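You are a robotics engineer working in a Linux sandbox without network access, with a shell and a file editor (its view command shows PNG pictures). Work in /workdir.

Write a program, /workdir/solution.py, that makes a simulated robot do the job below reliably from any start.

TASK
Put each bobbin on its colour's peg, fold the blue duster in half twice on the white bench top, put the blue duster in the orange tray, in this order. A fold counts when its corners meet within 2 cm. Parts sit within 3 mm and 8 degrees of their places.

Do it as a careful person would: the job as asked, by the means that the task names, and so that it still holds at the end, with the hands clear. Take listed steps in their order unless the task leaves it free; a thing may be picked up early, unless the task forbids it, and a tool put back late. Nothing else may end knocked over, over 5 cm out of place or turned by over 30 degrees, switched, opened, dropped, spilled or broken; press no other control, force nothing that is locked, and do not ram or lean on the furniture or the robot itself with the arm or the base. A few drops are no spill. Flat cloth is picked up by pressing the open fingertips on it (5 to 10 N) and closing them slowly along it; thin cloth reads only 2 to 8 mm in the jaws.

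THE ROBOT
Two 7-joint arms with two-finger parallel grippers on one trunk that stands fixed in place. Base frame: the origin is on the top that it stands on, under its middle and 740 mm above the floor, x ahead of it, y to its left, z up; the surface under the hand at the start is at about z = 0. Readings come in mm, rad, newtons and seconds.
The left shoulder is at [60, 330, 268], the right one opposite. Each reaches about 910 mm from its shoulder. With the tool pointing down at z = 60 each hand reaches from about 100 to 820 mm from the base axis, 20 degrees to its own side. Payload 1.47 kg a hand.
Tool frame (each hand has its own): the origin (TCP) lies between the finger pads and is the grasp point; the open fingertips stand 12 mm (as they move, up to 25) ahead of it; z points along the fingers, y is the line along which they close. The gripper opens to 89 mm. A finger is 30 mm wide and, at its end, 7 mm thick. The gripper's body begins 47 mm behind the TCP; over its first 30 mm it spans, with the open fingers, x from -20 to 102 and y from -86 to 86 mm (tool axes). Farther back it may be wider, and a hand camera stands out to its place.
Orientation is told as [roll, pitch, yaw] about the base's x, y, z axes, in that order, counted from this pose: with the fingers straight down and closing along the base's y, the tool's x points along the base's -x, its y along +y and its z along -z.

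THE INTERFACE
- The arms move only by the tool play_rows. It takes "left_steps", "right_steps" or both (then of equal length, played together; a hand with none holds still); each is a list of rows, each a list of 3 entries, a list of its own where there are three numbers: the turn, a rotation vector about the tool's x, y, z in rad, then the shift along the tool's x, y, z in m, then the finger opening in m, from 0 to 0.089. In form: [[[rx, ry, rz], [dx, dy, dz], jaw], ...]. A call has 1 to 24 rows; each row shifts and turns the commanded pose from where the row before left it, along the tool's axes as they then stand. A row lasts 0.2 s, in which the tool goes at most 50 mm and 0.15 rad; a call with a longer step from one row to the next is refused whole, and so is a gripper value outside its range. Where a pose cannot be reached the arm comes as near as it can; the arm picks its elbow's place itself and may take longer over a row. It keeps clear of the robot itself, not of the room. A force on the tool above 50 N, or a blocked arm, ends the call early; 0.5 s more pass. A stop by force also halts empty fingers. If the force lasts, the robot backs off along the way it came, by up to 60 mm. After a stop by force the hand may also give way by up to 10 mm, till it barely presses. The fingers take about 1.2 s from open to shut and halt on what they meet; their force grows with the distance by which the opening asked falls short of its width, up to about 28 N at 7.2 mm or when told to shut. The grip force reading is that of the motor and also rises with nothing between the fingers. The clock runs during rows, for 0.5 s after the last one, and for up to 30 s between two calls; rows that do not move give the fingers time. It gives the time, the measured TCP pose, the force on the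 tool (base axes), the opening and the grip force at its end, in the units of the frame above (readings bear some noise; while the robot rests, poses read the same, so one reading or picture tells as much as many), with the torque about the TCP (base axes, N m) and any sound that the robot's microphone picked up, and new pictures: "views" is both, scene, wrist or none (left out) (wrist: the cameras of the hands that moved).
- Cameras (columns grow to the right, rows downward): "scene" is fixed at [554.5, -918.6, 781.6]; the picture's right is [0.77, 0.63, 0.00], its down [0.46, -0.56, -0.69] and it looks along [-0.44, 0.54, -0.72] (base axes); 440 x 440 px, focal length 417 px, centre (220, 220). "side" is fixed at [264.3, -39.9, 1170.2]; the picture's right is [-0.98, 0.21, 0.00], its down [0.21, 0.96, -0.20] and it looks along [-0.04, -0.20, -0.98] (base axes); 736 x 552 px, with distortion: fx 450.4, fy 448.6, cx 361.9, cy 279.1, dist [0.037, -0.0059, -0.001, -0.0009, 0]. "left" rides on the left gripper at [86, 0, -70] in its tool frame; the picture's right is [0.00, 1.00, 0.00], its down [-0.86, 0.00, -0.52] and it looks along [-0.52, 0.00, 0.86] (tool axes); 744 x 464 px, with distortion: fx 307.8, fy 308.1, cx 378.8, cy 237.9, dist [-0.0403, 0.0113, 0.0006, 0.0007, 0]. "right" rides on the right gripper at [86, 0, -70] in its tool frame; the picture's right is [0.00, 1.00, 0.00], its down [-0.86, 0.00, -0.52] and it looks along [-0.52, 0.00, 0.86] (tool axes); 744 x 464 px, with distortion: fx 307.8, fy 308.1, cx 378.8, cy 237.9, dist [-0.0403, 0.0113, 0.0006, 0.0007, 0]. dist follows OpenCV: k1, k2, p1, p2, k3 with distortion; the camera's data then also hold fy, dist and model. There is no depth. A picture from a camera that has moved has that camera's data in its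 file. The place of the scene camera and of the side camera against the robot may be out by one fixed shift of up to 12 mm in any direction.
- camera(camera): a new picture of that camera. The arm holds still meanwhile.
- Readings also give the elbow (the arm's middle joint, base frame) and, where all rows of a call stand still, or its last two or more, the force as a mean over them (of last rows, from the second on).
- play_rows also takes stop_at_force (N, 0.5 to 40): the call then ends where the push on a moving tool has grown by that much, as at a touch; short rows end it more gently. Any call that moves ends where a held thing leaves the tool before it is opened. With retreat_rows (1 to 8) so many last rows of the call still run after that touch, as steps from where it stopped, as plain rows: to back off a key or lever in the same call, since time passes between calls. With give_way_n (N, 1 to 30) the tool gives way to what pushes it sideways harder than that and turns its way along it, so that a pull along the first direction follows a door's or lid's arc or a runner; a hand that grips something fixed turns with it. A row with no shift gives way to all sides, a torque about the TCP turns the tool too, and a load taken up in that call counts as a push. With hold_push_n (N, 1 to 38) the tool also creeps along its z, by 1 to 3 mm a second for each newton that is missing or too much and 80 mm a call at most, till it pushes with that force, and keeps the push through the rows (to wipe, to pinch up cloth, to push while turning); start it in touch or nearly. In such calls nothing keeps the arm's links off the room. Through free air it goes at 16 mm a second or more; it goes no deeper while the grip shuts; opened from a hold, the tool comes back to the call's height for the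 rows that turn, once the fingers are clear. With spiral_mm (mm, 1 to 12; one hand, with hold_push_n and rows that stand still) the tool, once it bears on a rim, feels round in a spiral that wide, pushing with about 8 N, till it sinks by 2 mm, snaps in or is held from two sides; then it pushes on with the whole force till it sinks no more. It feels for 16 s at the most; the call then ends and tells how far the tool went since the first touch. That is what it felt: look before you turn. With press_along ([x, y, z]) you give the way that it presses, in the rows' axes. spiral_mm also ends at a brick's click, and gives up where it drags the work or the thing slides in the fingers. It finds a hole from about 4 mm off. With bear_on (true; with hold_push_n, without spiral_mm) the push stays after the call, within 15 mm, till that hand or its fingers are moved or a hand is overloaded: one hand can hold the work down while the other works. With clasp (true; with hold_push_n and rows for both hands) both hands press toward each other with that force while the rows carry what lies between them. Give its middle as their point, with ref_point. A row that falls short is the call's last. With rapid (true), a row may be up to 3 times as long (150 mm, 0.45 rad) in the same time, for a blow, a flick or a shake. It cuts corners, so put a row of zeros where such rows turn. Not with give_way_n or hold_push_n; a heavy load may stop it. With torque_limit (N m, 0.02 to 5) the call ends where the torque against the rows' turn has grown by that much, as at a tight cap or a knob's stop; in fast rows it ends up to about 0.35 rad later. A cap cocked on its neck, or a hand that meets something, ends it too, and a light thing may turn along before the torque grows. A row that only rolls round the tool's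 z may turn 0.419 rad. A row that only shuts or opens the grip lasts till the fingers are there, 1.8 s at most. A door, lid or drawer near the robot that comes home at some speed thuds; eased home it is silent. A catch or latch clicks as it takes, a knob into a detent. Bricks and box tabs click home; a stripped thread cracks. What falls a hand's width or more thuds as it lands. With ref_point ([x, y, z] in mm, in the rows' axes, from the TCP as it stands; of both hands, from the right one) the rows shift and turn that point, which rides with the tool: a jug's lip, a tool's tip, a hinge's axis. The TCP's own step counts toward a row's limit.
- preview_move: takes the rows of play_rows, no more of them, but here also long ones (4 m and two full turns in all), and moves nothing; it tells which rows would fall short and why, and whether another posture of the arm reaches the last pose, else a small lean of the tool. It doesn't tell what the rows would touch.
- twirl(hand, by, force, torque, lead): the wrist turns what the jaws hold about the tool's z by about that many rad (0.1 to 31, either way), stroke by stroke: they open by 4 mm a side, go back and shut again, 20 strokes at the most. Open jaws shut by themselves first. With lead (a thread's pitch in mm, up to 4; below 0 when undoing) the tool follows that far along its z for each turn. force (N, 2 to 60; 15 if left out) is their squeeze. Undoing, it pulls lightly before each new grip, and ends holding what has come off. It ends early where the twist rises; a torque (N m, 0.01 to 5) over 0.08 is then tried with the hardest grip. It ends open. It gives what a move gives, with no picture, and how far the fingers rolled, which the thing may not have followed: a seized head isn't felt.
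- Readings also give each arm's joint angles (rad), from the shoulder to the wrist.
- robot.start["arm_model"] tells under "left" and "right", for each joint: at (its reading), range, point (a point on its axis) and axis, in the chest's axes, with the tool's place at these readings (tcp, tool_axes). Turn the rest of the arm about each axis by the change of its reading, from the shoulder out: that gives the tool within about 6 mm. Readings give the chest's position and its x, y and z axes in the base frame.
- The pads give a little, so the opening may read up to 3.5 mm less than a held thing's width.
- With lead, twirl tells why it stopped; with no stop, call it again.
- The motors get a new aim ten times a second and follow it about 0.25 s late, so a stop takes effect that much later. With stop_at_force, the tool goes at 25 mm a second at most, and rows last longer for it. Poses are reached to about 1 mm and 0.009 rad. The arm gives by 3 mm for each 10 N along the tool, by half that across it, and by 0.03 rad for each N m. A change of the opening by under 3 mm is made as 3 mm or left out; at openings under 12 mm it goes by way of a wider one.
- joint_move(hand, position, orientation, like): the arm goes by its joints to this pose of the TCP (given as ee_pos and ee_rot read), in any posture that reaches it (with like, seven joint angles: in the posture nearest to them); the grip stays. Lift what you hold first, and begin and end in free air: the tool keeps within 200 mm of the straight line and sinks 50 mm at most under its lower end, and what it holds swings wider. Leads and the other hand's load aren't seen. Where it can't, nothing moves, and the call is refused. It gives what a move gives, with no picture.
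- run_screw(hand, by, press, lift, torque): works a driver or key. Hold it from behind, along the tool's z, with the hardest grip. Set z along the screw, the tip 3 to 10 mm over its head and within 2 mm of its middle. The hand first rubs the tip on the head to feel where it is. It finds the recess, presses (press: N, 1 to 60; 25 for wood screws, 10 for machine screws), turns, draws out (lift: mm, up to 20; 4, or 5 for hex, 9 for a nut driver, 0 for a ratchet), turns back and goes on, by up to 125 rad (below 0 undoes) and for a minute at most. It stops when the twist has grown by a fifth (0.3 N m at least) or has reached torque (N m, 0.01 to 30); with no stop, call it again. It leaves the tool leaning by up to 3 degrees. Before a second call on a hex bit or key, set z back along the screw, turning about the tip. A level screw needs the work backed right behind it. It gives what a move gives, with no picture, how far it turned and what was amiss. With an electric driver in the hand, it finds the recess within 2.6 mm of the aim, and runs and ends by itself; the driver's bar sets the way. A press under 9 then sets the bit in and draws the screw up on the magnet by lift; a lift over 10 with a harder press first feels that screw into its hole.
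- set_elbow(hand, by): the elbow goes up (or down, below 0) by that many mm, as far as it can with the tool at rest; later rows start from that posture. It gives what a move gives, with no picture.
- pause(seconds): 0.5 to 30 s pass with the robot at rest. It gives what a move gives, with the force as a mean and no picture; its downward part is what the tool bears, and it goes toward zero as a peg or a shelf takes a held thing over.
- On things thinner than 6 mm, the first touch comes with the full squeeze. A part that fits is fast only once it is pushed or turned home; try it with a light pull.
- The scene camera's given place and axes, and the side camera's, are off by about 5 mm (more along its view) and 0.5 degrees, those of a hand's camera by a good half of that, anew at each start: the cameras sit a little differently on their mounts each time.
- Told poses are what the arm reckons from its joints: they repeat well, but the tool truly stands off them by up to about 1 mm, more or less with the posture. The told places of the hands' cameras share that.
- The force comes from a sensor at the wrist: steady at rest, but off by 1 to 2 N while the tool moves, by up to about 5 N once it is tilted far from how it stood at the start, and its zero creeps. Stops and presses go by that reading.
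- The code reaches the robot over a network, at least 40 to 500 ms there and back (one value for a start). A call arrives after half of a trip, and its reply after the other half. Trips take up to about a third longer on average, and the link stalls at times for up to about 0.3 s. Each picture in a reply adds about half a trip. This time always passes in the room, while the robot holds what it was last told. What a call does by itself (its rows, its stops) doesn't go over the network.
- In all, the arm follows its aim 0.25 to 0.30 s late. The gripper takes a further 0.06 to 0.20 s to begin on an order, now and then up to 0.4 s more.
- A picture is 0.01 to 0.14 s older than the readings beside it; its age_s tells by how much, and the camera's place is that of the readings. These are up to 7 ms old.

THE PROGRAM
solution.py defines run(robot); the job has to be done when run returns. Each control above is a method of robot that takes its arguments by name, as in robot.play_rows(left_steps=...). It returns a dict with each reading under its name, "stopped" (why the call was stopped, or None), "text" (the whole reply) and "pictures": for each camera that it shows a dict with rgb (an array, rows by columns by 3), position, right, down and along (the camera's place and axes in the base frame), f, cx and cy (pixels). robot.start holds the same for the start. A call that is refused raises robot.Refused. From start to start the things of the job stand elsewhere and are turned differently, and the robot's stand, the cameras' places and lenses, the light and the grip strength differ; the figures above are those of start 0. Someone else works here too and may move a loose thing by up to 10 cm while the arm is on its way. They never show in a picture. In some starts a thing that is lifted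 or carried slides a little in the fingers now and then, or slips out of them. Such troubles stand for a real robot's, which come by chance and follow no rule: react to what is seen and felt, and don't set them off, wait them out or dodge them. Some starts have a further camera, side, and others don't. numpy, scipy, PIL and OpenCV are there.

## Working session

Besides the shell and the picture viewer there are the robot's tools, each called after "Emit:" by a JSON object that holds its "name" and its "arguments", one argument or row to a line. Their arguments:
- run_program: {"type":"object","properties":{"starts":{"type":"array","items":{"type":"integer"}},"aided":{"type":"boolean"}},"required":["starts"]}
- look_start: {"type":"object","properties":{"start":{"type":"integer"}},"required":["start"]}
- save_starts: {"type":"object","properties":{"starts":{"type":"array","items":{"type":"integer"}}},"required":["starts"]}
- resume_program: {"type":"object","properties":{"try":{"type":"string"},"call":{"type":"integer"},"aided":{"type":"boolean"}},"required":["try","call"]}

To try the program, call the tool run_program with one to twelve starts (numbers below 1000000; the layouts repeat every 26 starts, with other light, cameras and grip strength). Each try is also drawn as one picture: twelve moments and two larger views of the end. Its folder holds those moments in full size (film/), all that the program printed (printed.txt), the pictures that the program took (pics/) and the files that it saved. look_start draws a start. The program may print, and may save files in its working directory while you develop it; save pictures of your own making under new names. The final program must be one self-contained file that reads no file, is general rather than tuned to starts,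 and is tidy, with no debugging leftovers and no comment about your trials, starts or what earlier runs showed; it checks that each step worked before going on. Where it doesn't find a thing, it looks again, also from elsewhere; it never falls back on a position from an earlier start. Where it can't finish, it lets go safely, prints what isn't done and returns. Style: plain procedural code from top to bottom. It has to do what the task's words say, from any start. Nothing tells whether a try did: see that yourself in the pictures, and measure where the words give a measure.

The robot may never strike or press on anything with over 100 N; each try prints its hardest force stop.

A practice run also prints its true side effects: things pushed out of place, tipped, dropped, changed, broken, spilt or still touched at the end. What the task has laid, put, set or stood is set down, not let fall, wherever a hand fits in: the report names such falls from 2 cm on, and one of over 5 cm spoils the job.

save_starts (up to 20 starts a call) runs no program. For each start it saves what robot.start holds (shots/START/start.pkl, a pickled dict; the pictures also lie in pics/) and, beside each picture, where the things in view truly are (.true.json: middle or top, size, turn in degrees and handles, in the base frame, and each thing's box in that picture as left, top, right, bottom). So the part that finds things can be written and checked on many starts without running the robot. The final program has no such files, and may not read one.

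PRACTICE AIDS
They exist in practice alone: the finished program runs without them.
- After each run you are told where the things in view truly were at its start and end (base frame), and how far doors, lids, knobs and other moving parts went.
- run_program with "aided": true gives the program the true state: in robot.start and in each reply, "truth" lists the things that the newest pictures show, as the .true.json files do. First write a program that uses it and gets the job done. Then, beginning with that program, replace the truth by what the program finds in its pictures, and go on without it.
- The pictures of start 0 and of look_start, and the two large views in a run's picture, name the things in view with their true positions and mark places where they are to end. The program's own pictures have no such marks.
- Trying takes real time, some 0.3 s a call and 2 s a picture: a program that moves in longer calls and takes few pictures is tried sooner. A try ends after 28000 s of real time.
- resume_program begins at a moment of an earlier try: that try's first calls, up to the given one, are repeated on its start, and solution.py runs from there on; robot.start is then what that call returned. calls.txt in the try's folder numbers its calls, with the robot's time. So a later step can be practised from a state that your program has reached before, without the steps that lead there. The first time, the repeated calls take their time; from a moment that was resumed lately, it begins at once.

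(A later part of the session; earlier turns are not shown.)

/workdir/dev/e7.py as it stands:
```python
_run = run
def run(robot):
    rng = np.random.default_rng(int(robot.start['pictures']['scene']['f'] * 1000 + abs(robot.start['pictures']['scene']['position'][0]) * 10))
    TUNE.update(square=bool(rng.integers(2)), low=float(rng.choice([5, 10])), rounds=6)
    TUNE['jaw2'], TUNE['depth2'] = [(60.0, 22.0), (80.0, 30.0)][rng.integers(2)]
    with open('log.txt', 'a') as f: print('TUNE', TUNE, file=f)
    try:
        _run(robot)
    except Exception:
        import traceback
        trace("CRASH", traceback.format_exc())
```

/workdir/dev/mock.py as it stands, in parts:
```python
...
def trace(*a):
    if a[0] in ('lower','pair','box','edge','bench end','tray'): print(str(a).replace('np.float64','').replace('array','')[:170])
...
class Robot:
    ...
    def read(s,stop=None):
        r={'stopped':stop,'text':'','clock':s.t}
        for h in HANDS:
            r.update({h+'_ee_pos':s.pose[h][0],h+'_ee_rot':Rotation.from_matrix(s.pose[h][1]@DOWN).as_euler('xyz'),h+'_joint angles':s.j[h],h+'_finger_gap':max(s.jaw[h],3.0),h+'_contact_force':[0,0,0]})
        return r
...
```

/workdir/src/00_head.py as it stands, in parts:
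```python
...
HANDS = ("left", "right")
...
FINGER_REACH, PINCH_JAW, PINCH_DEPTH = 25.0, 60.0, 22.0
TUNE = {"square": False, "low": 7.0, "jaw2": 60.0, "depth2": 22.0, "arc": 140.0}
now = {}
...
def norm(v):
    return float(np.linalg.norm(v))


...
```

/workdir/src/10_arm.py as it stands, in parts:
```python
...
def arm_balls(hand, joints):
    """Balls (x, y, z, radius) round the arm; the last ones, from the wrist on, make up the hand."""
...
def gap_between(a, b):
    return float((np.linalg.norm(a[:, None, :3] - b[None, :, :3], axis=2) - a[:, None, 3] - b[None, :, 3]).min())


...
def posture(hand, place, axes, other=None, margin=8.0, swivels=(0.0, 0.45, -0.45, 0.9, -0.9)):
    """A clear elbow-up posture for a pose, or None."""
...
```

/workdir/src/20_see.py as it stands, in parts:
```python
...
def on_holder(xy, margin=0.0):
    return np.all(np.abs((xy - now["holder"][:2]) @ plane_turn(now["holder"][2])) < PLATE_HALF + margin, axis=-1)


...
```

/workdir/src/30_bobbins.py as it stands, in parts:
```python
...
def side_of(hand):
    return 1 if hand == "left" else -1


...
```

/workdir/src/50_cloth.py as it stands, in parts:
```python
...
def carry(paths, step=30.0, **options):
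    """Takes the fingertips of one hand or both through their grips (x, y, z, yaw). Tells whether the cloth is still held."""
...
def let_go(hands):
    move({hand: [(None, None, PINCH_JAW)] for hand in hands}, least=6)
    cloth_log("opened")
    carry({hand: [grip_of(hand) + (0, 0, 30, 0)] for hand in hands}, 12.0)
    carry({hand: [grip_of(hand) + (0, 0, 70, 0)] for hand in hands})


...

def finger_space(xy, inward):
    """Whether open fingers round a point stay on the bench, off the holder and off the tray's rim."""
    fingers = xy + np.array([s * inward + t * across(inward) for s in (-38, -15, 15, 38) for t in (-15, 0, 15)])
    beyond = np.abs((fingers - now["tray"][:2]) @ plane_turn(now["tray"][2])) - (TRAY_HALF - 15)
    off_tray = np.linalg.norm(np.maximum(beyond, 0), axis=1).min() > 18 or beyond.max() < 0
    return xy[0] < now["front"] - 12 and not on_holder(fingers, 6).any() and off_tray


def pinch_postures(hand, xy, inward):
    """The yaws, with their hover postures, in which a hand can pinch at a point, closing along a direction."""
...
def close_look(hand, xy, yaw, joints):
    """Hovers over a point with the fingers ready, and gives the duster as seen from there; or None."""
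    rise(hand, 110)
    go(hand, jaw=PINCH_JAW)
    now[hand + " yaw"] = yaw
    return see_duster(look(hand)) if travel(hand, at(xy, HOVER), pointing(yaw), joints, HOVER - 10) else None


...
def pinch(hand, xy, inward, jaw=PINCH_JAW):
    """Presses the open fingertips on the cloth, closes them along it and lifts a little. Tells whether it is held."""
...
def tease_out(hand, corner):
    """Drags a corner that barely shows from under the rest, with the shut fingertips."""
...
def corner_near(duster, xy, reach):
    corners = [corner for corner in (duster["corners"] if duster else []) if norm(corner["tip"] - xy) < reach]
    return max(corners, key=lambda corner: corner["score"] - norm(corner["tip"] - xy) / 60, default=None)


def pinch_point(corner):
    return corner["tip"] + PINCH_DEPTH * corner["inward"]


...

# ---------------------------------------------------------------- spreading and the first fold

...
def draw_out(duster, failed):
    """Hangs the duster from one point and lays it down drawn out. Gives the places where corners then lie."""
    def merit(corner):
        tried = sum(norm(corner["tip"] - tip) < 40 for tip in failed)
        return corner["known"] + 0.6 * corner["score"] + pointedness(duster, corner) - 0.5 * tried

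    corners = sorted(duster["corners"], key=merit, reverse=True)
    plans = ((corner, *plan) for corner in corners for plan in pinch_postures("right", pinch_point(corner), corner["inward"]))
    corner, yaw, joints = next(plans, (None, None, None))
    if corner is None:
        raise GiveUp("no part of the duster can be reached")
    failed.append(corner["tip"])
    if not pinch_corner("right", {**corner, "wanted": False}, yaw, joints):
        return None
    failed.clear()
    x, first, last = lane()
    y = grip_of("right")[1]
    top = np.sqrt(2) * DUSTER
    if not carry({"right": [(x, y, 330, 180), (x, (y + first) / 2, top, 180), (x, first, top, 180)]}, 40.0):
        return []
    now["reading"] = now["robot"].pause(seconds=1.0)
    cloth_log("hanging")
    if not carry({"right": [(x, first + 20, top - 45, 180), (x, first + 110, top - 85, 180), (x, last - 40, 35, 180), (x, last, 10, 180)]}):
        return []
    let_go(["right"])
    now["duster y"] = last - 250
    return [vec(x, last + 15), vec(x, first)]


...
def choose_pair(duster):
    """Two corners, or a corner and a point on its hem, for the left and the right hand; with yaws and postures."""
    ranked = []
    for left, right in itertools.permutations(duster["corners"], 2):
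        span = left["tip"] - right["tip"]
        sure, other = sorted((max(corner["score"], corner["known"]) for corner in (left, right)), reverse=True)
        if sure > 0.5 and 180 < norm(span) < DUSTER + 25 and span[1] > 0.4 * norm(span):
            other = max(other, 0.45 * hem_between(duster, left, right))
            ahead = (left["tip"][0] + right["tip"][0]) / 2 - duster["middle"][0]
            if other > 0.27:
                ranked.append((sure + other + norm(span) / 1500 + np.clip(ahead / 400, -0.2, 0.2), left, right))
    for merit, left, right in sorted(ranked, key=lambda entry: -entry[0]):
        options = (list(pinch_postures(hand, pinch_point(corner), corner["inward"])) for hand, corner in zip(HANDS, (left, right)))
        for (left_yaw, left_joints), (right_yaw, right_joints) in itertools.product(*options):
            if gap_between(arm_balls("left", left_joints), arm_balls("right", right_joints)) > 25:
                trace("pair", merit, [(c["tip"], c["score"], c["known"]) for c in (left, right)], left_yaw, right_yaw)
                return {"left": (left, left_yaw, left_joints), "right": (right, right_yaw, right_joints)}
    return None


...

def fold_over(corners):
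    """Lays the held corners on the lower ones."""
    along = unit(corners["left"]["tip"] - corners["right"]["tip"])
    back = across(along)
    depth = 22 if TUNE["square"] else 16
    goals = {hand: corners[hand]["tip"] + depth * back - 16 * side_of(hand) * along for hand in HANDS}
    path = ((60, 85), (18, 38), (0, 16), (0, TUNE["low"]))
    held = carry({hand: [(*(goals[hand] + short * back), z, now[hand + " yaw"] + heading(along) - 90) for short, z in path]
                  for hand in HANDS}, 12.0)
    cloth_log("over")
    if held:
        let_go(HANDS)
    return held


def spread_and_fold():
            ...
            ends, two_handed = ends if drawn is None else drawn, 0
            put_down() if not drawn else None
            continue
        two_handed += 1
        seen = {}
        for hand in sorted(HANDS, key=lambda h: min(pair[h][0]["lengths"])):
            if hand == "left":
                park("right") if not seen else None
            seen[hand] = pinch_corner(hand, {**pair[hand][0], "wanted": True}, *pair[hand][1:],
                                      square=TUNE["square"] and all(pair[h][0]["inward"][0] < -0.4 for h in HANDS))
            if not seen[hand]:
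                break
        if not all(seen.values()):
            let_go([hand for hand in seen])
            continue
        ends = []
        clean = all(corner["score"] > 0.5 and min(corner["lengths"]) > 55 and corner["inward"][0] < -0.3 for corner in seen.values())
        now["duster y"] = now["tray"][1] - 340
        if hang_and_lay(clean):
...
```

```bash
cd /workdir && for l in 24 15; do python3 dev/mock.py $l sq 2>&1 | cut -c1-150 | head -22 | grep -v "LOG opened\|LOG pinched"; done
```

```text
('tray', (322.0, 457.49993896484375), (254.99996948242188, 251.99996948242188), 90.0)
('bench end', -549.5, (180.0))
   LOG survey {'right': (147, [430.0, -560.0, 350.0])} 17
   LOG hanging {'right': (121, [389.0, 199.0, 355.0])} 37
   LOG survey {'right': (83, [389.0, 200.0, 45.0])} 53
('pair', (2.0450946702591932), [(([371., 203.]), 0.001154762925580144, 0.7), (([ 465., -130.]), 0.9969872236251831, 0.0)], 177.85834493021906, 240.523
   LOG taut {'left': (49, [387.0, 235.0, 304.0]), 'right': (112, [446.0, -119.0, 74.0])} 84
('lower', 'left', None)
('lower', 'right', (([452., -73.]), 0.9527831077575684, ((64.5), 120.0)))
   LOG half laid {'left': (64, [344.0, 289.0, 160.0]), 'right': (93, [275.0, -55.0, 190.0])} 90
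   LOG survey {'left': (76, [311.0, 289.0, 60.0]), 'right': (98, [310.0, -55.0, 60.0])} 103
   LOG hanging {'right': (114, [389.0, -146.0, 459.0])} 121
   LOG survey {'right': (83, [389.0, 200.0, 45.0])} 138
('pair', (2.0450946702591932), [(([371., 203.]), 0.001154762925580144, 0.7), (([ 465., -130.]), 0.9969872236251831, 0.0)], 177.85834493021906, 240.523
('tray', (322.0, 363.0), (251.99996948242188, 251.99996948242188), 90.0)
('bench end', -651.5, (180.0))
   LOG survey {'right': (147, [430.0, -560.0, 350.0])} 17
   LOG hanging {'right': (103, [365.0, -322.0, 562.0])} 37
   LOG survey {'right': (83, [365.0, 162.0, 45.0])} 54
('pair', (2.048577619078024), [(([370., 183.]), 0.00020976683299522847, 0.7), (([ 465., -155.]), 0.9992256164550781, 0.0)], 180.52469366958857, 239.34
   LOG taut {'left': (84, [383.0, 156.0, 267.0]), 'right': (99, [400.0, -167.0, 415.0])} 84
('lower', 'left', (([452., 207.]), 0.9530887603759766, (120.0, (97.5))))
('lower', 'right', (([ 452., -174.]), 0.9583491086959839, ((54.0), 120.0)))
   LOG half laid {'left': (57, [279.0, 174.0, 190.0]), 'right': (46, [328.0, -167.0, 242.0])} 90
   LOG survey {'left': (53, [310.0, 177.0, 150.0]), 'right': (60, [310.0, -167.0, 150.0])} 103
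   LOG hanging {'right': (55, [334.0, -158.0, 240.0])} 123
   LOG survey {'right': (83, [365.0, 162.0, 45.0])} 141
('pair', (2.048577619078024), [(([370., 183.]), 0.00020976683299522847, 0.7), (([ 465., -155.]), 0.9992256164550781, 0.0)], 180.52469366958857, 239.34
```

```bash
cd /workdir && python3 - <<'E'
p=open('/workdir/src/50_cloth.py').read()
a=p.index('def pinch_point'); b=p.index('# ---------------------------------------------------------------- spreading')
p=p[:a]+'''def pinch_point(corner, square):
    """Where to pinch a corner and along what: square to its front edge, or along its middle line."""
    if square:
        back, side = sorted(corner["edges"], key=lambda edge: edge[0])
        return corner["tip"] + PINCH_DEPTH * back + 16 * side, back
    return corner["tip"] + PINCH_DEPTH * corner["inward"], corner["inward"]


def pinch_plans(hand, corner):
    """The ways in which a hand can pinch a corner: square or not, the yaw and the hover posture."""
    faces_front = corner["score"] > 0.5 and corner["inward"][0] < -0.4
    for square in ((TUNE["square"], not TUNE["square"]) if faces_front else (False,)):
        for yaw, joints in pinch_postures(hand, *pinch_point(corner, square)):
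            yield square, yaw, joints


def pinch_corner(hand, corner, plan, alone):
    """Looks closely at a corner and pinches it, if need be without the rest. Gives it as seen, or None if it is not held."""
    square, yaw, joints = plan
    for teased in (False, True):
        duster = close_look(hand, pinch_point(corner, square)[0], yaw, joints)
        seen = corner_near(duster, corner["tip"], 60 if teased else 25)
        trace("corner", hand, corner["tip"], seen and (seen["tip"], seen["score"], seen["lengths"], seen["why"]), square)
        if seen is None and duster and np.linalg.norm(duster["outline"] - corner["tip"], axis=1).min() < 15:
            seen = {**corner, "score": 0.0}
        if seen is None:
            return None
        if teased or not alone or seen["score"] < 0.4 or min(seen["lengths"]) > 50:
            break
        tease_out(hand, seen)
    xy, inward = pinch_point(seen, square and seen["score"] > 0.3)
    return {**seen, "held at": xy} if finger_space(xy, inward, -2) and pinch(hand, xy, inward) else None


'''+p[b:]
p=p.replace('def finger_space(xy, inward):','def finger_space(xy, inward, margin=4):').replace('.min() > 18 or beyond','.min() > 15 + margin or beyond').replace('xy[0] < now["front"] - 12 and not on_holder(fingers, 6)','xy[0] < now["front"] - 8 - margin and not on_holder(fingers, 2 + margin)')
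p=p.replace('''    plans = ((corner, *plan) for corner in corners for plan in pinch_postures("right", pinch_point(corner), corner["inward"]))
    corner, yaw, joints = next(plans, (None, None, None))
''','''    corner, plan = next(((corner, plan) for corner in corners for plan in pinch_plans("right", corner)), (None, None))
''').replace('pinch_corner("right", {**corner, "wanted": False}, yaw, joints)','pinch_corner("right", corner, plan, False)')
p=p.replace('''        options = (list(pinch_postures(hand, pinch_point(corner), corner["inward"])) for hand, corner in zip(HANDS, (left, right)))
        for (left_yaw, left_joints), (right_yaw, right_joints) in itertools.product(*options):
            if gap_between(arm_balls("left", left_joints), arm_balls("right", right_joints)) > 25:
                trace("pair", merit, [(c["tip"], c["score"], c["known"]) for c in (left, right)], left_yaw, right_yaw)
                return {"left": (left, left_yaw, left_joints), "right": (right, right_yaw, right_joints)}
''','''        for left_plan, right_plan in itertools.product(pinch_plans("left", left), pinch_plans("right", right)):
            if gap_between(arm_balls("left", left_plan[2]), arm_balls("right", right_plan[2])) > 25:
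                trace("pair", merit, [(c["tip"], c["score"], c["known"]) for c in (left, right)], left_plan[:2], right_plan[:2])
                return {"left": (left, left_plan), "right": (right, right_plan)}
''')
p=p.replace('''            seen[hand] = pinch_corner(hand, {**pair[hand][0], "wanted": True}, *pair[hand][1:],
                                      square=TUNE["square"] and all(pair[h][0]["inward"][0] < -0.4 for h in HANDS))
''','''            seen[hand] = pinch_corner(hand, *pair[hand], True)
''')
p=p.replace('def fold_over(corners):','def fold_over(held, corners):').replace('fold_over(corners):\n                    return','fold_over(seen, corners):\n                    return')
p=p.replace('''    depth = 22 if TUNE["square"] else 16
    goals = {hand: corners[hand]["tip"] + depth * back - 16 * side_of(hand) * along for hand in HANDS}
''','''    goals = {}
    for hand in HANDS:
        edges = np.array(sorted(held[hand]["edges"], key=lambda edge: edge[0]))
        depth, inset = edges @ (held[hand]["held at"] - held[hand]["tip"])
        goals[hand] = corners[hand]["tip"] + depth * back - inset * side_of(hand) * along
''').replace('''    held = carry({hand: [(*(goals''','''    arrived = carry({hand: [(*(goals''').replace('''    if held:
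        let_go(HANDS)
    return held''','''    if arrived:
        let_go(HANDS)
    return arrived''')
open('/workdir/src/50_cloth.py','w').write(p)
E
for l in "24" "15 sq" "0 sq"; do python3 dev/mock.py $l 2>&1 | cut -c1-150 | grep -i "unreach\|error\|GiveUp\|time\|(-\?[0-9],\|(1[0-9],\|(2[0-9]," | head -5; done; python3 build.py dev/e7.py
```

```text
time 230.2999999999974
time 230.09999999999744
time 234.09999999999732
1633 lines
```

Emit:
{"name": "run_program", "arguments": {
  "starts": [26,29,7,34,12,21,5,36,37,41,23,50],
  "aided": true
}}

```text
start 26: the program ran to its end; ended at 500 s after 292 calls; force stops 0; side effects: none; picture: runs/011_start26/film.png
truly, at the start (base frame, mm): bobbin holder middle [61.0, -539.0, 24.0], turned 91.0 degrees; red wire bobbin middle [276.0, -560.0, 23.0], turned 75.0 degrees; white wire bobbin middle [372.0, -533.0, 23.0], turned -3.0 degrees; green wire bobbin middle [382.0, -600.0, 23.0], turned 54.0 degrees; blue wire bobbin middle [393.0, -397.0, 23.0], turned 12.0 degrees; black wire bobbin middle [303.0, -465.0, 23.0], turned -161.0 degrees; yellow wire bobbin middle [319.0, -702.0, 23.0], turned 135.0 degrees; blue duster middle [256.0, -198.0, 19.0], its own corners [[223.0, -225.0, 1.0], [145.0, -143.0, 1.0], [313.0, -187.0, 1.0], [335.0, -334.0, 1.0]], 29% lying open; white bench top top [110.0, -260.0, 0.0], turned 90.0 degrees; cloth tray top [260.0, 125.0, 4.0], turned 90.0 degrees; orange tray middle [260.0, 125.0, 14.0], turned 90.0 degrees
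truly, at the end (base frame, mm): bobbin holder middle [60.0, -536.0, 24.0], turned 91.0 degrees; red wire bobbin middle [95.0, -603.0, 33.0], turned 39.0 degrees; white wire bobbin middle [94.0, -535.0, 33.0], turned -48.0 degrees; green wire bobbin middle [92.0, -467.0, 33.0], turned 32.0 degrees; blue wire bobbin middle [27.0, -605.0, 33.0], turned -74.0 degrees; black wire bobbin middle [26.0, -537.0, 33.0], turned 129.0 degrees; yellow wire bobbin middle [25.0, -468.0, 33.0], turned 87.0 degrees; blue duster middle [334.0, -299.0, 5.0], its own corners [[297.0, -399.0, 2.0], [330.0, -508.0, 3.0], [376.0, -326.0, 4.0], [328.0, -89.0, 14.0]], 58% lying open; white bench top top [110.0, -260.0, 0.0], turned 90.0 degrees; cloth tray top [260.0, 125.0, 4.0], turned 90.0 degrees; orange tray middle [260.0, 125.0, 14.0], turned 90.0 degrees
Not done: the duster could not be spread out

start 29: the program ran to its end; ended at 513 s after 304 calls; force stops 0; side effects: none; picture: runs/011_start29/film.png
truly, at the start (base frame, mm): bobbin holder middle [25.0, -517.0, 24.0], turned 52.0 degrees; red wire bobbin middle [247.0, -567.0, 23.0], turned 81.0 degrees; white wire bobbin middle [378.0, -569.0, 23.0], turned 68.0 degrees; green wire bobbin middle [387.0, -497.0, 23.0], turned -112.0 degrees; blue wire bobbin middle [331.0, -741.0, 23.0], turned 96.0 degrees; black wire bobbin middle [280.0, -463.0, 23.0], turned -143.0 degrees; yellow wire bobbin middle [339.0, -669.0, 23.0], turned -1.0 degrees; blue duster middle [302.0, -249.0, 20.0], its own corners [[279.0, -280.0, 1.0], [196.0, -205.0, 1.0], [386.0, -241.0, 1.0], [389.0, -383.0, 1.0]], 25% lying open; white bench top top [110.0, -260.0, 0.0], turned 90.0 degrees; cloth tray top [260.0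, 125.0, 4.0], turned 90.0 degrees; orange tray middle [260.0, 125.0, 14.0], turned 90.0 degrees
truly, at the end (base frame, mm): bobbin holder middle [25.0, -517.0, 24.0], turned 52.0 degrees; red wire bobbin middle [10.0, -592.0, 33.0], turned 32.0 degrees; white wire bobbin middle [52.0, -537.0, 33.0], turned 12.0 degrees; green wire bobbin middle [94.0, -484.0, 33.0], turned -180.0 degrees; blue wire bobbin middle [-44.0, -549.0, 33.0], turned 37.0 degrees; black wire bobbin middle [-2.0, -496.0, 33.0], turned 138.0 degrees; yellow wire bobbin middle [40.0, -442.0, 33.0], turned -50.0 degrees; blue duster middle [268.0, -285.0, 12.0], its own corners [[234.0, -491.0, 1.0], [237.0, -306.0, 1.0], [259.0, -23.0, 10.0], [303.0, -379.0, 6.0]], 28% lying open; white bench top top [110.0, -260.0, 0.0], turned 90.0 degrees; cloth tray top [260.0, 125.0, 4.0], turned 90.0 degrees; orange tray middle [260.0, 125.0, 14.0], turned 90.0 degrees
Not done: the duster could not be spread out

start 7: the program ran to its end; ended at 471 s after 284 calls; force stops 0; side effects: none; picture: runs/011_start7/film.png
truly, at the start (base frame, mm): bobbin holder middle [89.0, -621.0, 24.0], turned -140.0 degrees; red wire bobbin middle [269.0, -486.0, 23.0], turned 5.0 degrees; white wire bobbin middle [331.0, -596.0, 23.0], turned -25.0 degrees; green wire bobbin middle [393.0, -530.0, 23.0], turned 11.0 degrees; blue wire bobbin middle [320.0, -742.0, 23.0], turned -18.0 degrees; black wire bobbin middle [412.0, -442.0, 23.0], turned 98.0 degrees; yellow wire bobbin middle [397.0, -740.0, 23.0], turned -12.0 degrees; blue duster middle [237.0, -260.0, 22.0], its own corners [[225.0, -280.0, 1.0], [135.0, -226.0, 2.0], [280.0, -255.0, 16.0], [265.0, -369.0, 9.0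]], 19% lying open; cloth tray top [260.0, 125.0, 4.0], turned 90.0 degrees; orange tray middle [260.0, 125.0, 14.0], turned 90.0 degrees
truly, at the end (base frame, mm): bobbin holder middle [89.0, -621.0, 24.0], turned -140.0 degrees; red wire bobbin middle [119.0, -551.0, 33.0], turned -33.0 degrees; white wire bobbin middle [67.0, -594.0, 33.0], turned -70.0 degrees; green wire bobbin middle [15.0, -639.0, 33.0], turned -56.0 degrees; blue wire bobbin middle [163.0, -603.0, 33.0], turned -45.0 degrees; black wire bobbin middle [111.0, -646.0, 33.0], turned 35.0 degrees; yellow wire bobbin middle [59.0, -690.0, 33.0], turned -52.0 degrees; blue duster middle [286.0, -193.0, 9.0], its own corners [[259.0, -350.0, 6.0], [413.0, -345.0, 1.0], [313.0, -87.0, 1.0], [268.0, -172.0, 19.0]], 40% lying open; white bench top top [110.0, -260.0, 0.0], turned 90.0 degrees; cloth tray top [260.0, 125.0, 4.0], turned 90.0 degrees; orange tray middle [260.0, 125.0, 14.0], turned 90.0 degrees
Not done: the duster could not be spread out

start 34: the program ran to its end; ended at 747 s after 462 calls; force stops 0; side effects: bobbin green on the floor; picture: runs/011_start34/film.png
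truly, at the start (base frame, mm): bobbin holder middle [70.0, -502.0, 24.0], turned 153.0 degrees; red wire bobbin middle [388.0, -779.0, 23.0], turned 156.0 degrees; white wire bobbin middle [316.0, -511.0, 23.0], turned 166.0 degrees; green wire bobbin middle [376.0, -682.0, 23.0], turned -179.0 degrees; blue wire bobbin middle [410.0, -429.0, 23.0], turned 35.0 degrees; black wire bobbin middle [271.0, -728.0, 23.0], turned 102.0 degrees; yellow wire bobbin middle [303.0, -629.0, 23.0], turned -130.0 degrees; blue duster middle [299.0, -272.0, 22.0], its own corners [[279.0, -302.0, 1.0], [199.0, -220.0, 1.0], [342.0, -274.0, 33.0], [374.0, -397.0, 1.0]], 21% lying open; white bench top top [110.0, -260.0, 0.0], turned 90.0 degrees; cloth tray top [260.0, 125.0, 4.0], turned 90.0 degrees; orange tray middle [260.0, 125.0, 14.0], turned 90.0 degrees
truly, at the end (base frame, mm): bobbin holder middle [70.0, -502.0, 24.0], turned 153.0 degrees; red wire bobbin middle [147.0, -504.0, 33.0], turned 146.0 degrees; white wire bobbin middle [86.0, -472.0, 33.0], turned 99.0 degrees; green wire bobbin middle [298.0, -1297.0, -717.0], turned -126.0 degrees; blue wire bobbin middle [116.0, -564.0, 33.0], turned -25.0 degrees; black wire bobbin middle [55.0, -533.0, 33.0], turned 73.0 degrees; yellow wire bobbin middle [-5.0, -502.0, 33.0], turned 126.0 degrees; blue duster middle [299.0, -272.0, 22.0], its own corners [[279.0, -302.0, 1.0], [199.0, -220.0, 1.0], [342.0, -274.0, 33.0], [374.0, -397.0, 1.0]], 21% lying open; white bench top top [110.0, -260.0, 0.0], turned 90.0 degrees; cloth tray top [260.0, 125.0, 4.0], turned 90.0 degrees
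Not done: these bobbins are not on their pegs: green

start 12: the program ran to its end; ended at 455 s after 285 calls; force stops 0; side effects: none; picture: runs/011_start12/film.png
truly, at the start (base frame, mm): bobbin holder middle [18.0, -554.0, 24.0], turned 76.0 degrees; red wire bobbin middle [165.0, -562.0, 23.0], turned 95.0 degrees; white wire bobbin middle [358.0, -445.0, 23.0], turned -105.0 degrees; green wire bobbin middle [354.0, -632.0, 23.0], turned 133.0 degrees; blue wire bobbin middle [166.0, -732.0, 23.0], turned 10.0 degrees; black wire bobbin middle [249.0, -407.0, 23.0], turned 155.0 degrees; yellow wire bobbin middle [367.0, -723.0, 23.0], turned -65.0 degrees; blue duster middle [321.0, -204.0, 22.0], its own corners [[309.0, -240.0, 1.0], [205.0, -161.0, 2.0], [388.0, -187.0, 1.0], [437.0, -312.0, 2.0]], 22% lying open; white bench top top [110.0, -260.0, 0.0], turned 90.0 degrees; cloth tray top [260.0, 125.0, 4.0], turned 90.0 degrees; orange tray middle [260.0, 125.0, 14.0], turned 90.0 degrees
truly, at the end (base frame, mm): bobbin holder middle [18.0, -554.0, 24.0], turned 76.0 degrees; red wire bobbin middle [34.0, -629.0, 33.0], turned 66.0 degrees; white wire bobbin middle [51.0, -562.0, 33.0], turned -176.0 degrees; green wire bobbin middle [67.0, -496.0, 33.0], turned 91.0 degrees; blue wire bobbin middle [-32.0, -612.0, 33.0], turned -23.0 degrees; black wire bobbin middle [-15.0, -546.0, 33.0], turned 68.0 degrees; yellow wire bobbin middle [1.0, -480.0, 33.0], turned -125.0 degrees; blue duster middle [328.0, -313.0, 6.0], its own corners [[307.0, -42.0, 18.0], [223.0, -418.0, 1.0], [242.0, -561.0, 2.0], [360.0, -292.0, 1.0]], 48% lying open; white bench top top [110.0, -260.0, 0.0], turned 90.0 degrees; cloth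 tray top [260.0, 125.0, 4.0], turned 90.0 degrees; orange tray middle [260.0, 125.0, 14.0], turned 90.0 degrees
Not done: the duster could not be spread out

start 21: the program ran to its end; ended at 479 s after 329 calls; force stops 0; side effects: none; picture: runs/011_start21/film.png
truly, at the start (base frame, mm): bobbin holder middle [20.0, -535.0, 24.0], turned 27.0 degrees; red wire bobbin middle [313.0, -827.0, 23.0], turned 10.0 degrees; white wire bobbin middle [327.0, -435.0, 23.0], turned 161.0 degrees; green wire bobbin middle [365.0, -717.0, 23.0], turned -110.0 degrees; blue wire bobbin middle [286.0, -640.0, 23.0], turned 171.0 degrees; black wire bobbin middle [253.0, -487.0, 23.0], turned 32.0 degrees; yellow wire bobbin middle [388.0, -553.0, 23.0], turned 41.0 degrees; blue duster middle [228.0, -220.0, 22.0], its own corners [[225.0, -241.0, 1.0], [121.0, -198.0, 7.0], [276.0, -209.0, 15.0], [313.0, -351.0, 6.0]], 20% lying open; white bench top top [110.0, -260.0, 0.0], turned 90.0 degrees; cloth tray top [260.0, 125.0, 4.0], turned 90.0 degrees; orange tray middle [260.0, 125.0, 14.0], turned 90.0 degrees
truly, at the end (base frame, mm): bobbin holder middle [21.0, -534.0, 24.0], turned 27.0 degrees; red wire bobbin middle [-25.0, -595.0, 33.0], turned 127.0 degrees; white wire bobbin middle [36.0, -565.0, 33.0], turned 87.0 degrees; green wire bobbin middle [96.0, -534.0, 33.0], turned -137.0 degrees; blue wire bobbin middle [-55.0, -535.0, 33.0], turned 103.0 degrees; black wire bobbin middle [5.0, -504.0, 33.0], turned -36.0 degrees; yellow wire bobbin middle [66.0, -473.0, 33.0], turned -12.0 degrees; blue duster middle [315.0, -174.0, 8.0], its own corners [[326.0, -332.0, 5.0], [246.0, -30.0, 23.0], [395.0, -33.0, 5.0], [424.0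, -367.0, 12.0]], 41% lying open; white bench top top [110.0, -260.0, 0.0], turned 90.0 degrees; cloth tray top [260.0, 125.0, 4.0], turned 90.0 degrees; orange tray middle [260.0, 125.0, 14.0], turned 90.0 degrees
Not done: the duster could not be spread out

start 5: the program ran to its end; ended at 449 s after 306 calls; force stops 0; side effects: pressed on at winding tidy sign with the arm or base; picture: runs/011_start5/film.png
truly, at the start (base frame, mm): bobbin holder middle [126.0, -522.0, 24.0], turned -145.0 degrees; red wire bobbin middle [301.0, -405.0, 23.0], turned -169.0 degrees; white wire bobbin middle [376.0, -380.0, 23.0], turned 94.0 degrees; green wire bobbin middle [445.0, -443.0, 23.0], turned 78.0 degrees; blue wire bobbin middle [459.0, -559.0, 23.0], turned -165.0 degrees; black wire bobbin middle [307.0, -549.0, 23.0], turned -34.0 degrees; yellow wire bobbin middle [311.0, -623.0, 23.0], turned 65.0 degrees; blue duster middle [319.0, -166.0, 20.0], its own corners [[309.0, -204.0, 1.0], [209.0, -157.0, 3.0], [372.0, -148.0, 1.0], [393.0, -298.0, 1.0]], 27% lying open; white bench top top [160.0, -210.0, 0.0], turned 90.0 degrees; cloth tray top [310.0, 175.0, 4.0], turned 90.0 degrees; orange tray middle [310.0, 175.0, 14.0], turned 90.0 degrees
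truly, at the end (base frame, mm): bobbin holder middle [126.0, -522.0, 24.0], turned -145.0 degrees; red wire bobbin middle [162.0, -455.0, 33.0], turned 154.0 degrees; white wire bobbin middle [107.0, -495.0, 33.0], turned 29.0 degrees; green wire bobbin middle [51.0, -534.0, 33.0], turned 2.0 degrees; blue wire bobbin middle [202.0, -511.0, 33.0], turned 161.0 degrees; black wire bobbin middle [146.0, -551.0, 33.0], turned -61.0 degrees; yellow wire bobbin middle [90.0, -589.0, 33.0], turned 30.0 degrees; blue duster middle [351.0, -242.0, 10.0], its own corners [[401.0, -330.0, 20.0], [355.0, -437.0, 1.0], [476.0, -346.0, 1.0], [376.0, -17.0, 9.0]], 45% lying open; white bench top top [160.0, -210.0, 0.0], turned 90.0 degrees; cloth tray top [310.0, 175.0, 4.0], turned 90.0 degrees; orange tray middle [310.0, 175.0, 14.0], turned 90.0 degrees
Not done: the duster could not be spread out

start 36: the program ran to its end; ended at 532 s after 360 calls; force stops 0; side effects: bobbin yellow on the floor; picture: runs/011_start36/film.png
truly, at the start (base frame, mm): bobbin holder middle [99.0, -523.0, 24.0], turned 143.0 degrees; red wire bobbin middle [211.0, -331.0, 23.0], turned -127.0 degrees; white wire bobbin middle [402.0, -315.0, 23.0], turned -165.0 degrees; green wire bobbin middle [321.0, -304.0, 23.0], turned 60.0 degrees; blue wire bobbin middle [301.0, -411.0, 23.0], turned -99.0 degrees; black wire bobbin middle [431.0, -456.0, 23.0], turned -1.0 degrees; yellow wire bobbin middle [343.0, -569.0, 23.0], turned -167.0 degrees; blue duster middle [339.0, -68.0, 20.0], its own corners [[311.0, -86.0, 1.0], [261.0, 19.0, 3.0], [400.0, -87.0, 1.0], [354.0, -229.0, 1.0]], 23% lying open; white bench top top [160.0, -110.0, 0.0], turned 90.0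 degrees; cloth tray top [310.0, 275.0, 4.0], turned 90.0 degrees
truly, at the end (base frame, mm): bobbin holder middle [99.0, -522.0, 24.0], turned 143.0 degrees; red wire bobbin middle [173.0, -536.0, 33.0], turned 128.0 degrees; white wire bobbin middle [119.0, -495.0, 33.0], turned 122.0 degrees; green wire bobbin middle [64.0, -454.0, 33.0], turned -49.0 degrees; blue wire bobbin middle [133.0, -591.0, 33.0], turned -154.0 degrees; black wire bobbin middle [78.0, -550.0, 33.0], turned -68.0 degrees; yellow wire bobbin middle [780.0, -735.0, -717.0], turned 49.0 degrees; blue duster middle [339.0, -68.0, 20.0], its own corners [[311.0, -86.0, 1.0], [261.0, 19.0, 3.0], [400.0, -87.0, 1.0], [354.0, -229.0, 1.0]], 23% lying open; white bench top top [160.0, -110.0, 0.0], turned 90.0 degrees; cloth tray top [310.0, 275.0, 4.0], turned 90.0 degrees; orange tray middle [310.0, 275.0, 14.0], turned 90.0 degrees
Not done: these bobbins are not on their pegs: yellow

start 37: the program ran to its end; ended at 462 s after 271 calls; force stops 0; side effects: none; picture: runs/011_start37/film.png
truly, at the start (base frame, mm): bobbin holder middle [225.0, -561.0, 24.0], turned -120.0 degrees; red wire bobbin middle [206.0, -213.0, 23.0], turned -19.0 degrees; white wire bobbin middle [433.0, -327.0, 23.0], turned -70.0 degrees; green wire bobbin middle [466.0, -480.0, 23.0], turned -24.0 degrees; blue wire bobbin middle [292.0, -388.0, 23.0], turned 125.0 degrees; black wire bobbin middle [329.0, -310.0, 23.0], turned 125.0 degrees; yellow wire bobbin middle [452.0, -582.0, 23.0], turned 40.0 degrees; blue duster middle [326.0, -79.0, 21.0], its own corners [[310.0, -102.0, 1.0], [213.0, -52.0, 8.0], [370.0, -63.0, 1.0], [417.0, -200.0, 17.0]], 24% lying open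; white bench top top [160.0, -110.0, 0.0], turned 90.0 degrees; cloth tray top [310.0, 275.0, 4.0], turned 90.0 degrees; orange tray middle [310.0, 275.0, 14.0], turned 90.0 degrees
truly, at the end (base frame, mm): bobbin holder middle [225.0, -561.0, 24.0], turned -120.0 degrees; red wire bobbin middle [229.0, -485.0, 33.0], turned -100.0 degrees; white wire bobbin middle [195.0, -543.0, 33.0], turned -128.0 degrees; green wire bobbin middle [161.0, -602.0, 33.0], turned -74.0 degrees; blue wire bobbin middle [288.0, -519.0, 33.0], turned 84.0 degrees; black wire bobbin middle [254.0, -577.0, 33.0], turned 70.0 degrees; yellow wire bobbin middle [221.0, -637.0, 33.0], turned 10.0 degrees; blue duster middle [401.0, -134.0, 6.0], its own corners [[302.0, -100.0, 6.0], [366.0, 93.0, 14.0], [404.0, -106.0, 1.0], [466.0, -373.0, 1.0]], 68% lying open; white bench top top [160.0, -110.0, 0.0], turned 90.0 degrees; cloth tray top [310.0, 275.0, 4.0], turned 90.0 degrees; orange tray middle [310.0, 275.0, 14.0], turned 90.0 degrees
Not done: the duster could not be spread out

start 41: the program ran to its end; ended at 689 s after 477 calls; force stops 0; side effects: none; picture: runs/011_start41/film.png
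truly, at the start (base frame, mm): bobbin holder middle [37.0, -172.0, 24.0], turned 177.0 degrees; red wire bobbin middle [450.0, -150.0, 23.0], turned 56.0 degrees; white wire bobbin middle [348.0, -174.0, 23.0], turned -65.0 degrees; green wire bobbin middle [463.0, -498.0, 23.0], turned -85.0 degrees; blue wire bobbin middle [262.0, -433.0, 23.0], turned -79.0 degrees; black wire bobbin middle [283.0, -312.0, 23.0], turned -74.0 degrees; yellow wire bobbin middle [371.0, -435.0, 23.0], turned 89.0 degrees; blue duster middle [350.0, 18.0, 22.0], its own corners [[341.0, -5.0, 1.0], [232.0, 32.0, 8.0], [376.0, 26.0, 20.0], [421.0, -102.0, 1.0]], 21% lying open; white bench top top [160.0, -10.0, 0.0], turned 90.0 degrees; cloth tray top [310.0, 375.0, 4.0], turned 90.0 degrees
truly, at the end (base frame, mm): bobbin holder middle [37.0, -172.0, 24.0], turned 177.0 degrees; red wire bobbin middle [106.0, -141.0, 33.0], turned 109.0 degrees; white wire bobbin middle [38.0, -137.0, 33.0], turned 52.0 degrees; green wire bobbin middle [-30.0, -134.0, 33.0], turned 68.0 degrees; blue wire bobbin middle [103.0, -209.0, 33.0], turned 37.0 degrees; black wire bobbin middle [35.0, -205.0, 33.0], turned 135.0 degrees; yellow wire bobbin middle [-33.0, -202.0, 33.0], turned -130.0 degrees; blue duster middle [374.0, -44.0, 6.0], its own corners [[348.0, 171.0, 19.0], [312.0, -152.0, 3.0], [301.0, -286.0, 1.0], [507.0, -112.0, 15.0]], 44% lying open; white bench top top [160.0, -10.0, 0.0], turned 90.0 degrees; cloth tray top [310.0, 375.0, 4.0], turned 90.0 degrees; orange tray middle [310.0, 375.0, 14.0], turned 90.0 degrees
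Not done: the duster could not be spread out

start 23: the program ran to its end; ended at 525 s after 321 calls; force stops 0; side effects: none; picture: runs/011_start23/film.png
truly, at the start (base frame, mm): bobbin holder middle [67.0, -500.0, 24.0], turned 22.0 degrees; red wire bobbin middle [311.0, -589.0, 23.0], turned 86.0 degrees; white wire bobbin middle [183.0, -685.0, 23.0], turned 5.0 degrees; green wire bobbin middle [376.0, -726.0, 23.0], turned -80.0 degrees; blue wire bobbin middle [481.0, -370.0, 23.0], turned 137.0 degrees; black wire bobbin middle [342.0, -508.0, 23.0], turned -2.0 degrees; yellow wire bobbin middle [439.0, -572.0, 23.0], turned -138.0 degrees; blue duster middle [248.0, -192.0, 20.0], its own corners [[222.0, -210.0, 1.0], [175.0, -107.0, 1.0], [315.0, -212.0, 1.0], [229.0, -334.0, 1.0]], 25% lying open; white bench top top [160.0, -210.0, 0.0], turned 90.0 degrees; cloth tray top [310.0, 175.0, 4.0], turned 90.0 degrees; orange tray middle [310.0, 175.0, 14.0], turned 90.0 degrees
truly, at the end (base frame, mm): bobbin holder middle [66.0, -500.0, 24.0], turned 22.0 degrees; red wire bobbin middle [17.0, -558.0, 33.0], turned 25.0 degrees; white wire bobbin middle [79.0, -532.0, 33.0], turned -8.0 degrees; green wire bobbin middle [142.0, -506.0, 33.0], turned -94.0 degrees; blue wire bobbin middle [-10.0, -495.0, 33.0], turned 34.0 degrees; black wire bobbin middle [53.0, -469.0, 33.0], turned -48.0 degrees; yellow wire bobbin middle [116.0, -443.0, 33.0], turned -168.0 degrees; blue duster middle [368.0, -274.0, 8.0], its own corners [[330.0, -514.0, 30.0], [332.0, -359.0, 19.0], [357.0, -4.0, 19.0], [363.0, -310.0, 1.0]], 35% lying open; white bench top top [160.0, -210.0, 0.0], turned 90.0 degrees; cloth tray top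 [310.0, 175.0, 4.0], turned 90.0 degrees; orange tray middle [310.0, 175.0, 14.0], turned 90.0 degrees
Not done: the duster could not be spread out

start 50: the program ran to its end; ended at 410 s after 270 calls; force stops 0; side effects: none; picture: runs/011_start50/film.png
truly, at the start (base frame, mm): bobbin holder middle [188.0, -115.0, 24.0], turned -6.0 degrees; red wire bobbin middle [442.0, -328.0, 23.0], turned -144.0 degrees; white wire bobbin middle [371.0, -118.0, 23.0], turned -110.0 degrees; green wire bobbin middle [221.0, -339.0, 23.0], turned -69.0 degrees; blue wire bobbin middle [316.0, -249.0, 23.0], turned 134.0 degrees; black wire bobbin middle [409.0, -201.0, 23.0], turned -172.0 degrees; yellow wire bobbin middle [318.0, -343.0, 23.0], turned -85.0 degrees; blue duster middle [355.0, 122.0, 21.0], its own corners [[334.0, 92.0, 1.0], [254.0, 175.0, 1.0], [418.0, 119.0, 1.0], [441.0, -18.0, 9.0]], 24% lying open; white bench top top [160.0, 90.0, 0.0], turned 90.0 degrees; cloth tray top [310.0, 475.0, 4.0], turned 90.0 degrees
truly, at the end (base frame, mm): bobbin holder middle [188.0, -115.0, 24.0], turned -6.0 degrees; red wire bobbin middle [117.0, -141.0, 33.0], turned -72.0 degrees; white wire bobbin middle [184.0, -149.0, 33.0], turned -90.0 degrees; green wire bobbin middle [252.0, -156.0, 33.0], turned -57.0 degrees; blue wire bobbin middle [124.0, -74.0, 33.0], turned -167.0 degrees; black wire bobbin middle [192.0, -81.0, 33.0], turned -130.0 degrees; yellow wire bobbin middle [259.0, -89.0, 33.0], turned -31.0 degrees; blue duster middle [402.0, -6.0, 11.0], its own corners [[403.0, -87.0, 6.0], [411.0, -175.0, 11.0], [520.0, -60.0, -22.0], [424.0, 181.0, 15.0]], 45% lying open; white bench top top [160.0, 90.0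, 0.0], turned 90.0 degrees; cloth tray top [310.0, 475.0, 4.0], turned 90.0 degrees; orange tray middle [310.0, 475.0, 14.0], turned 90.0 degrees
Not done: the duster could not be spread out
```

```bash
cd /workdir; ls; ls runs | tail -20; wc -l src/*.py dev/*.py
```

```text
build.py
dev
mont.py
ov.py
overview.txt
pics
runs
shots
sl.py
solution.py
src
start0
v
008_start0
008_start10
008_start11
008_start22
008_start24
008_start3
009_start10
010_start22
011_start12
011_start21
011_start23
011_start26
011_start29
011_start34
011_start36
011_start37
011_start41
011_start5
011_start50
011_start7
    84 src/00_head.py
   228 src/10_arm.py
   305 src/20_see.py
   375 src/30_bobbins.py
   102 src/40_cloth_see.py
   441 src/50_cloth.py
    23 src/90_main.py
    52 dev/bob_aided.py
    17 dev/e1.py
    17 dev/e2.py
    16 dev/e3.py
    16 dev/e4.py
    96 dev/e5.py
    92 dev/e6.py
    11 dev/e7.py
    12 dev/kin0.py
    72 dev/lib0.py
    70 dev/mock.py
    53 dev/off.py
    63 dev/prelude.py
    19 dev/t1.py
    16 dev/t2.py
    19 dev/t3.py
    22 dev/t4.py
    15 dev/t5.py
     8 dev/t6.py
     9 dev/t7.py
    23 dev/t8.py
    13 dev/t9.py
    24 dev/vis0.py
  2313 total
```

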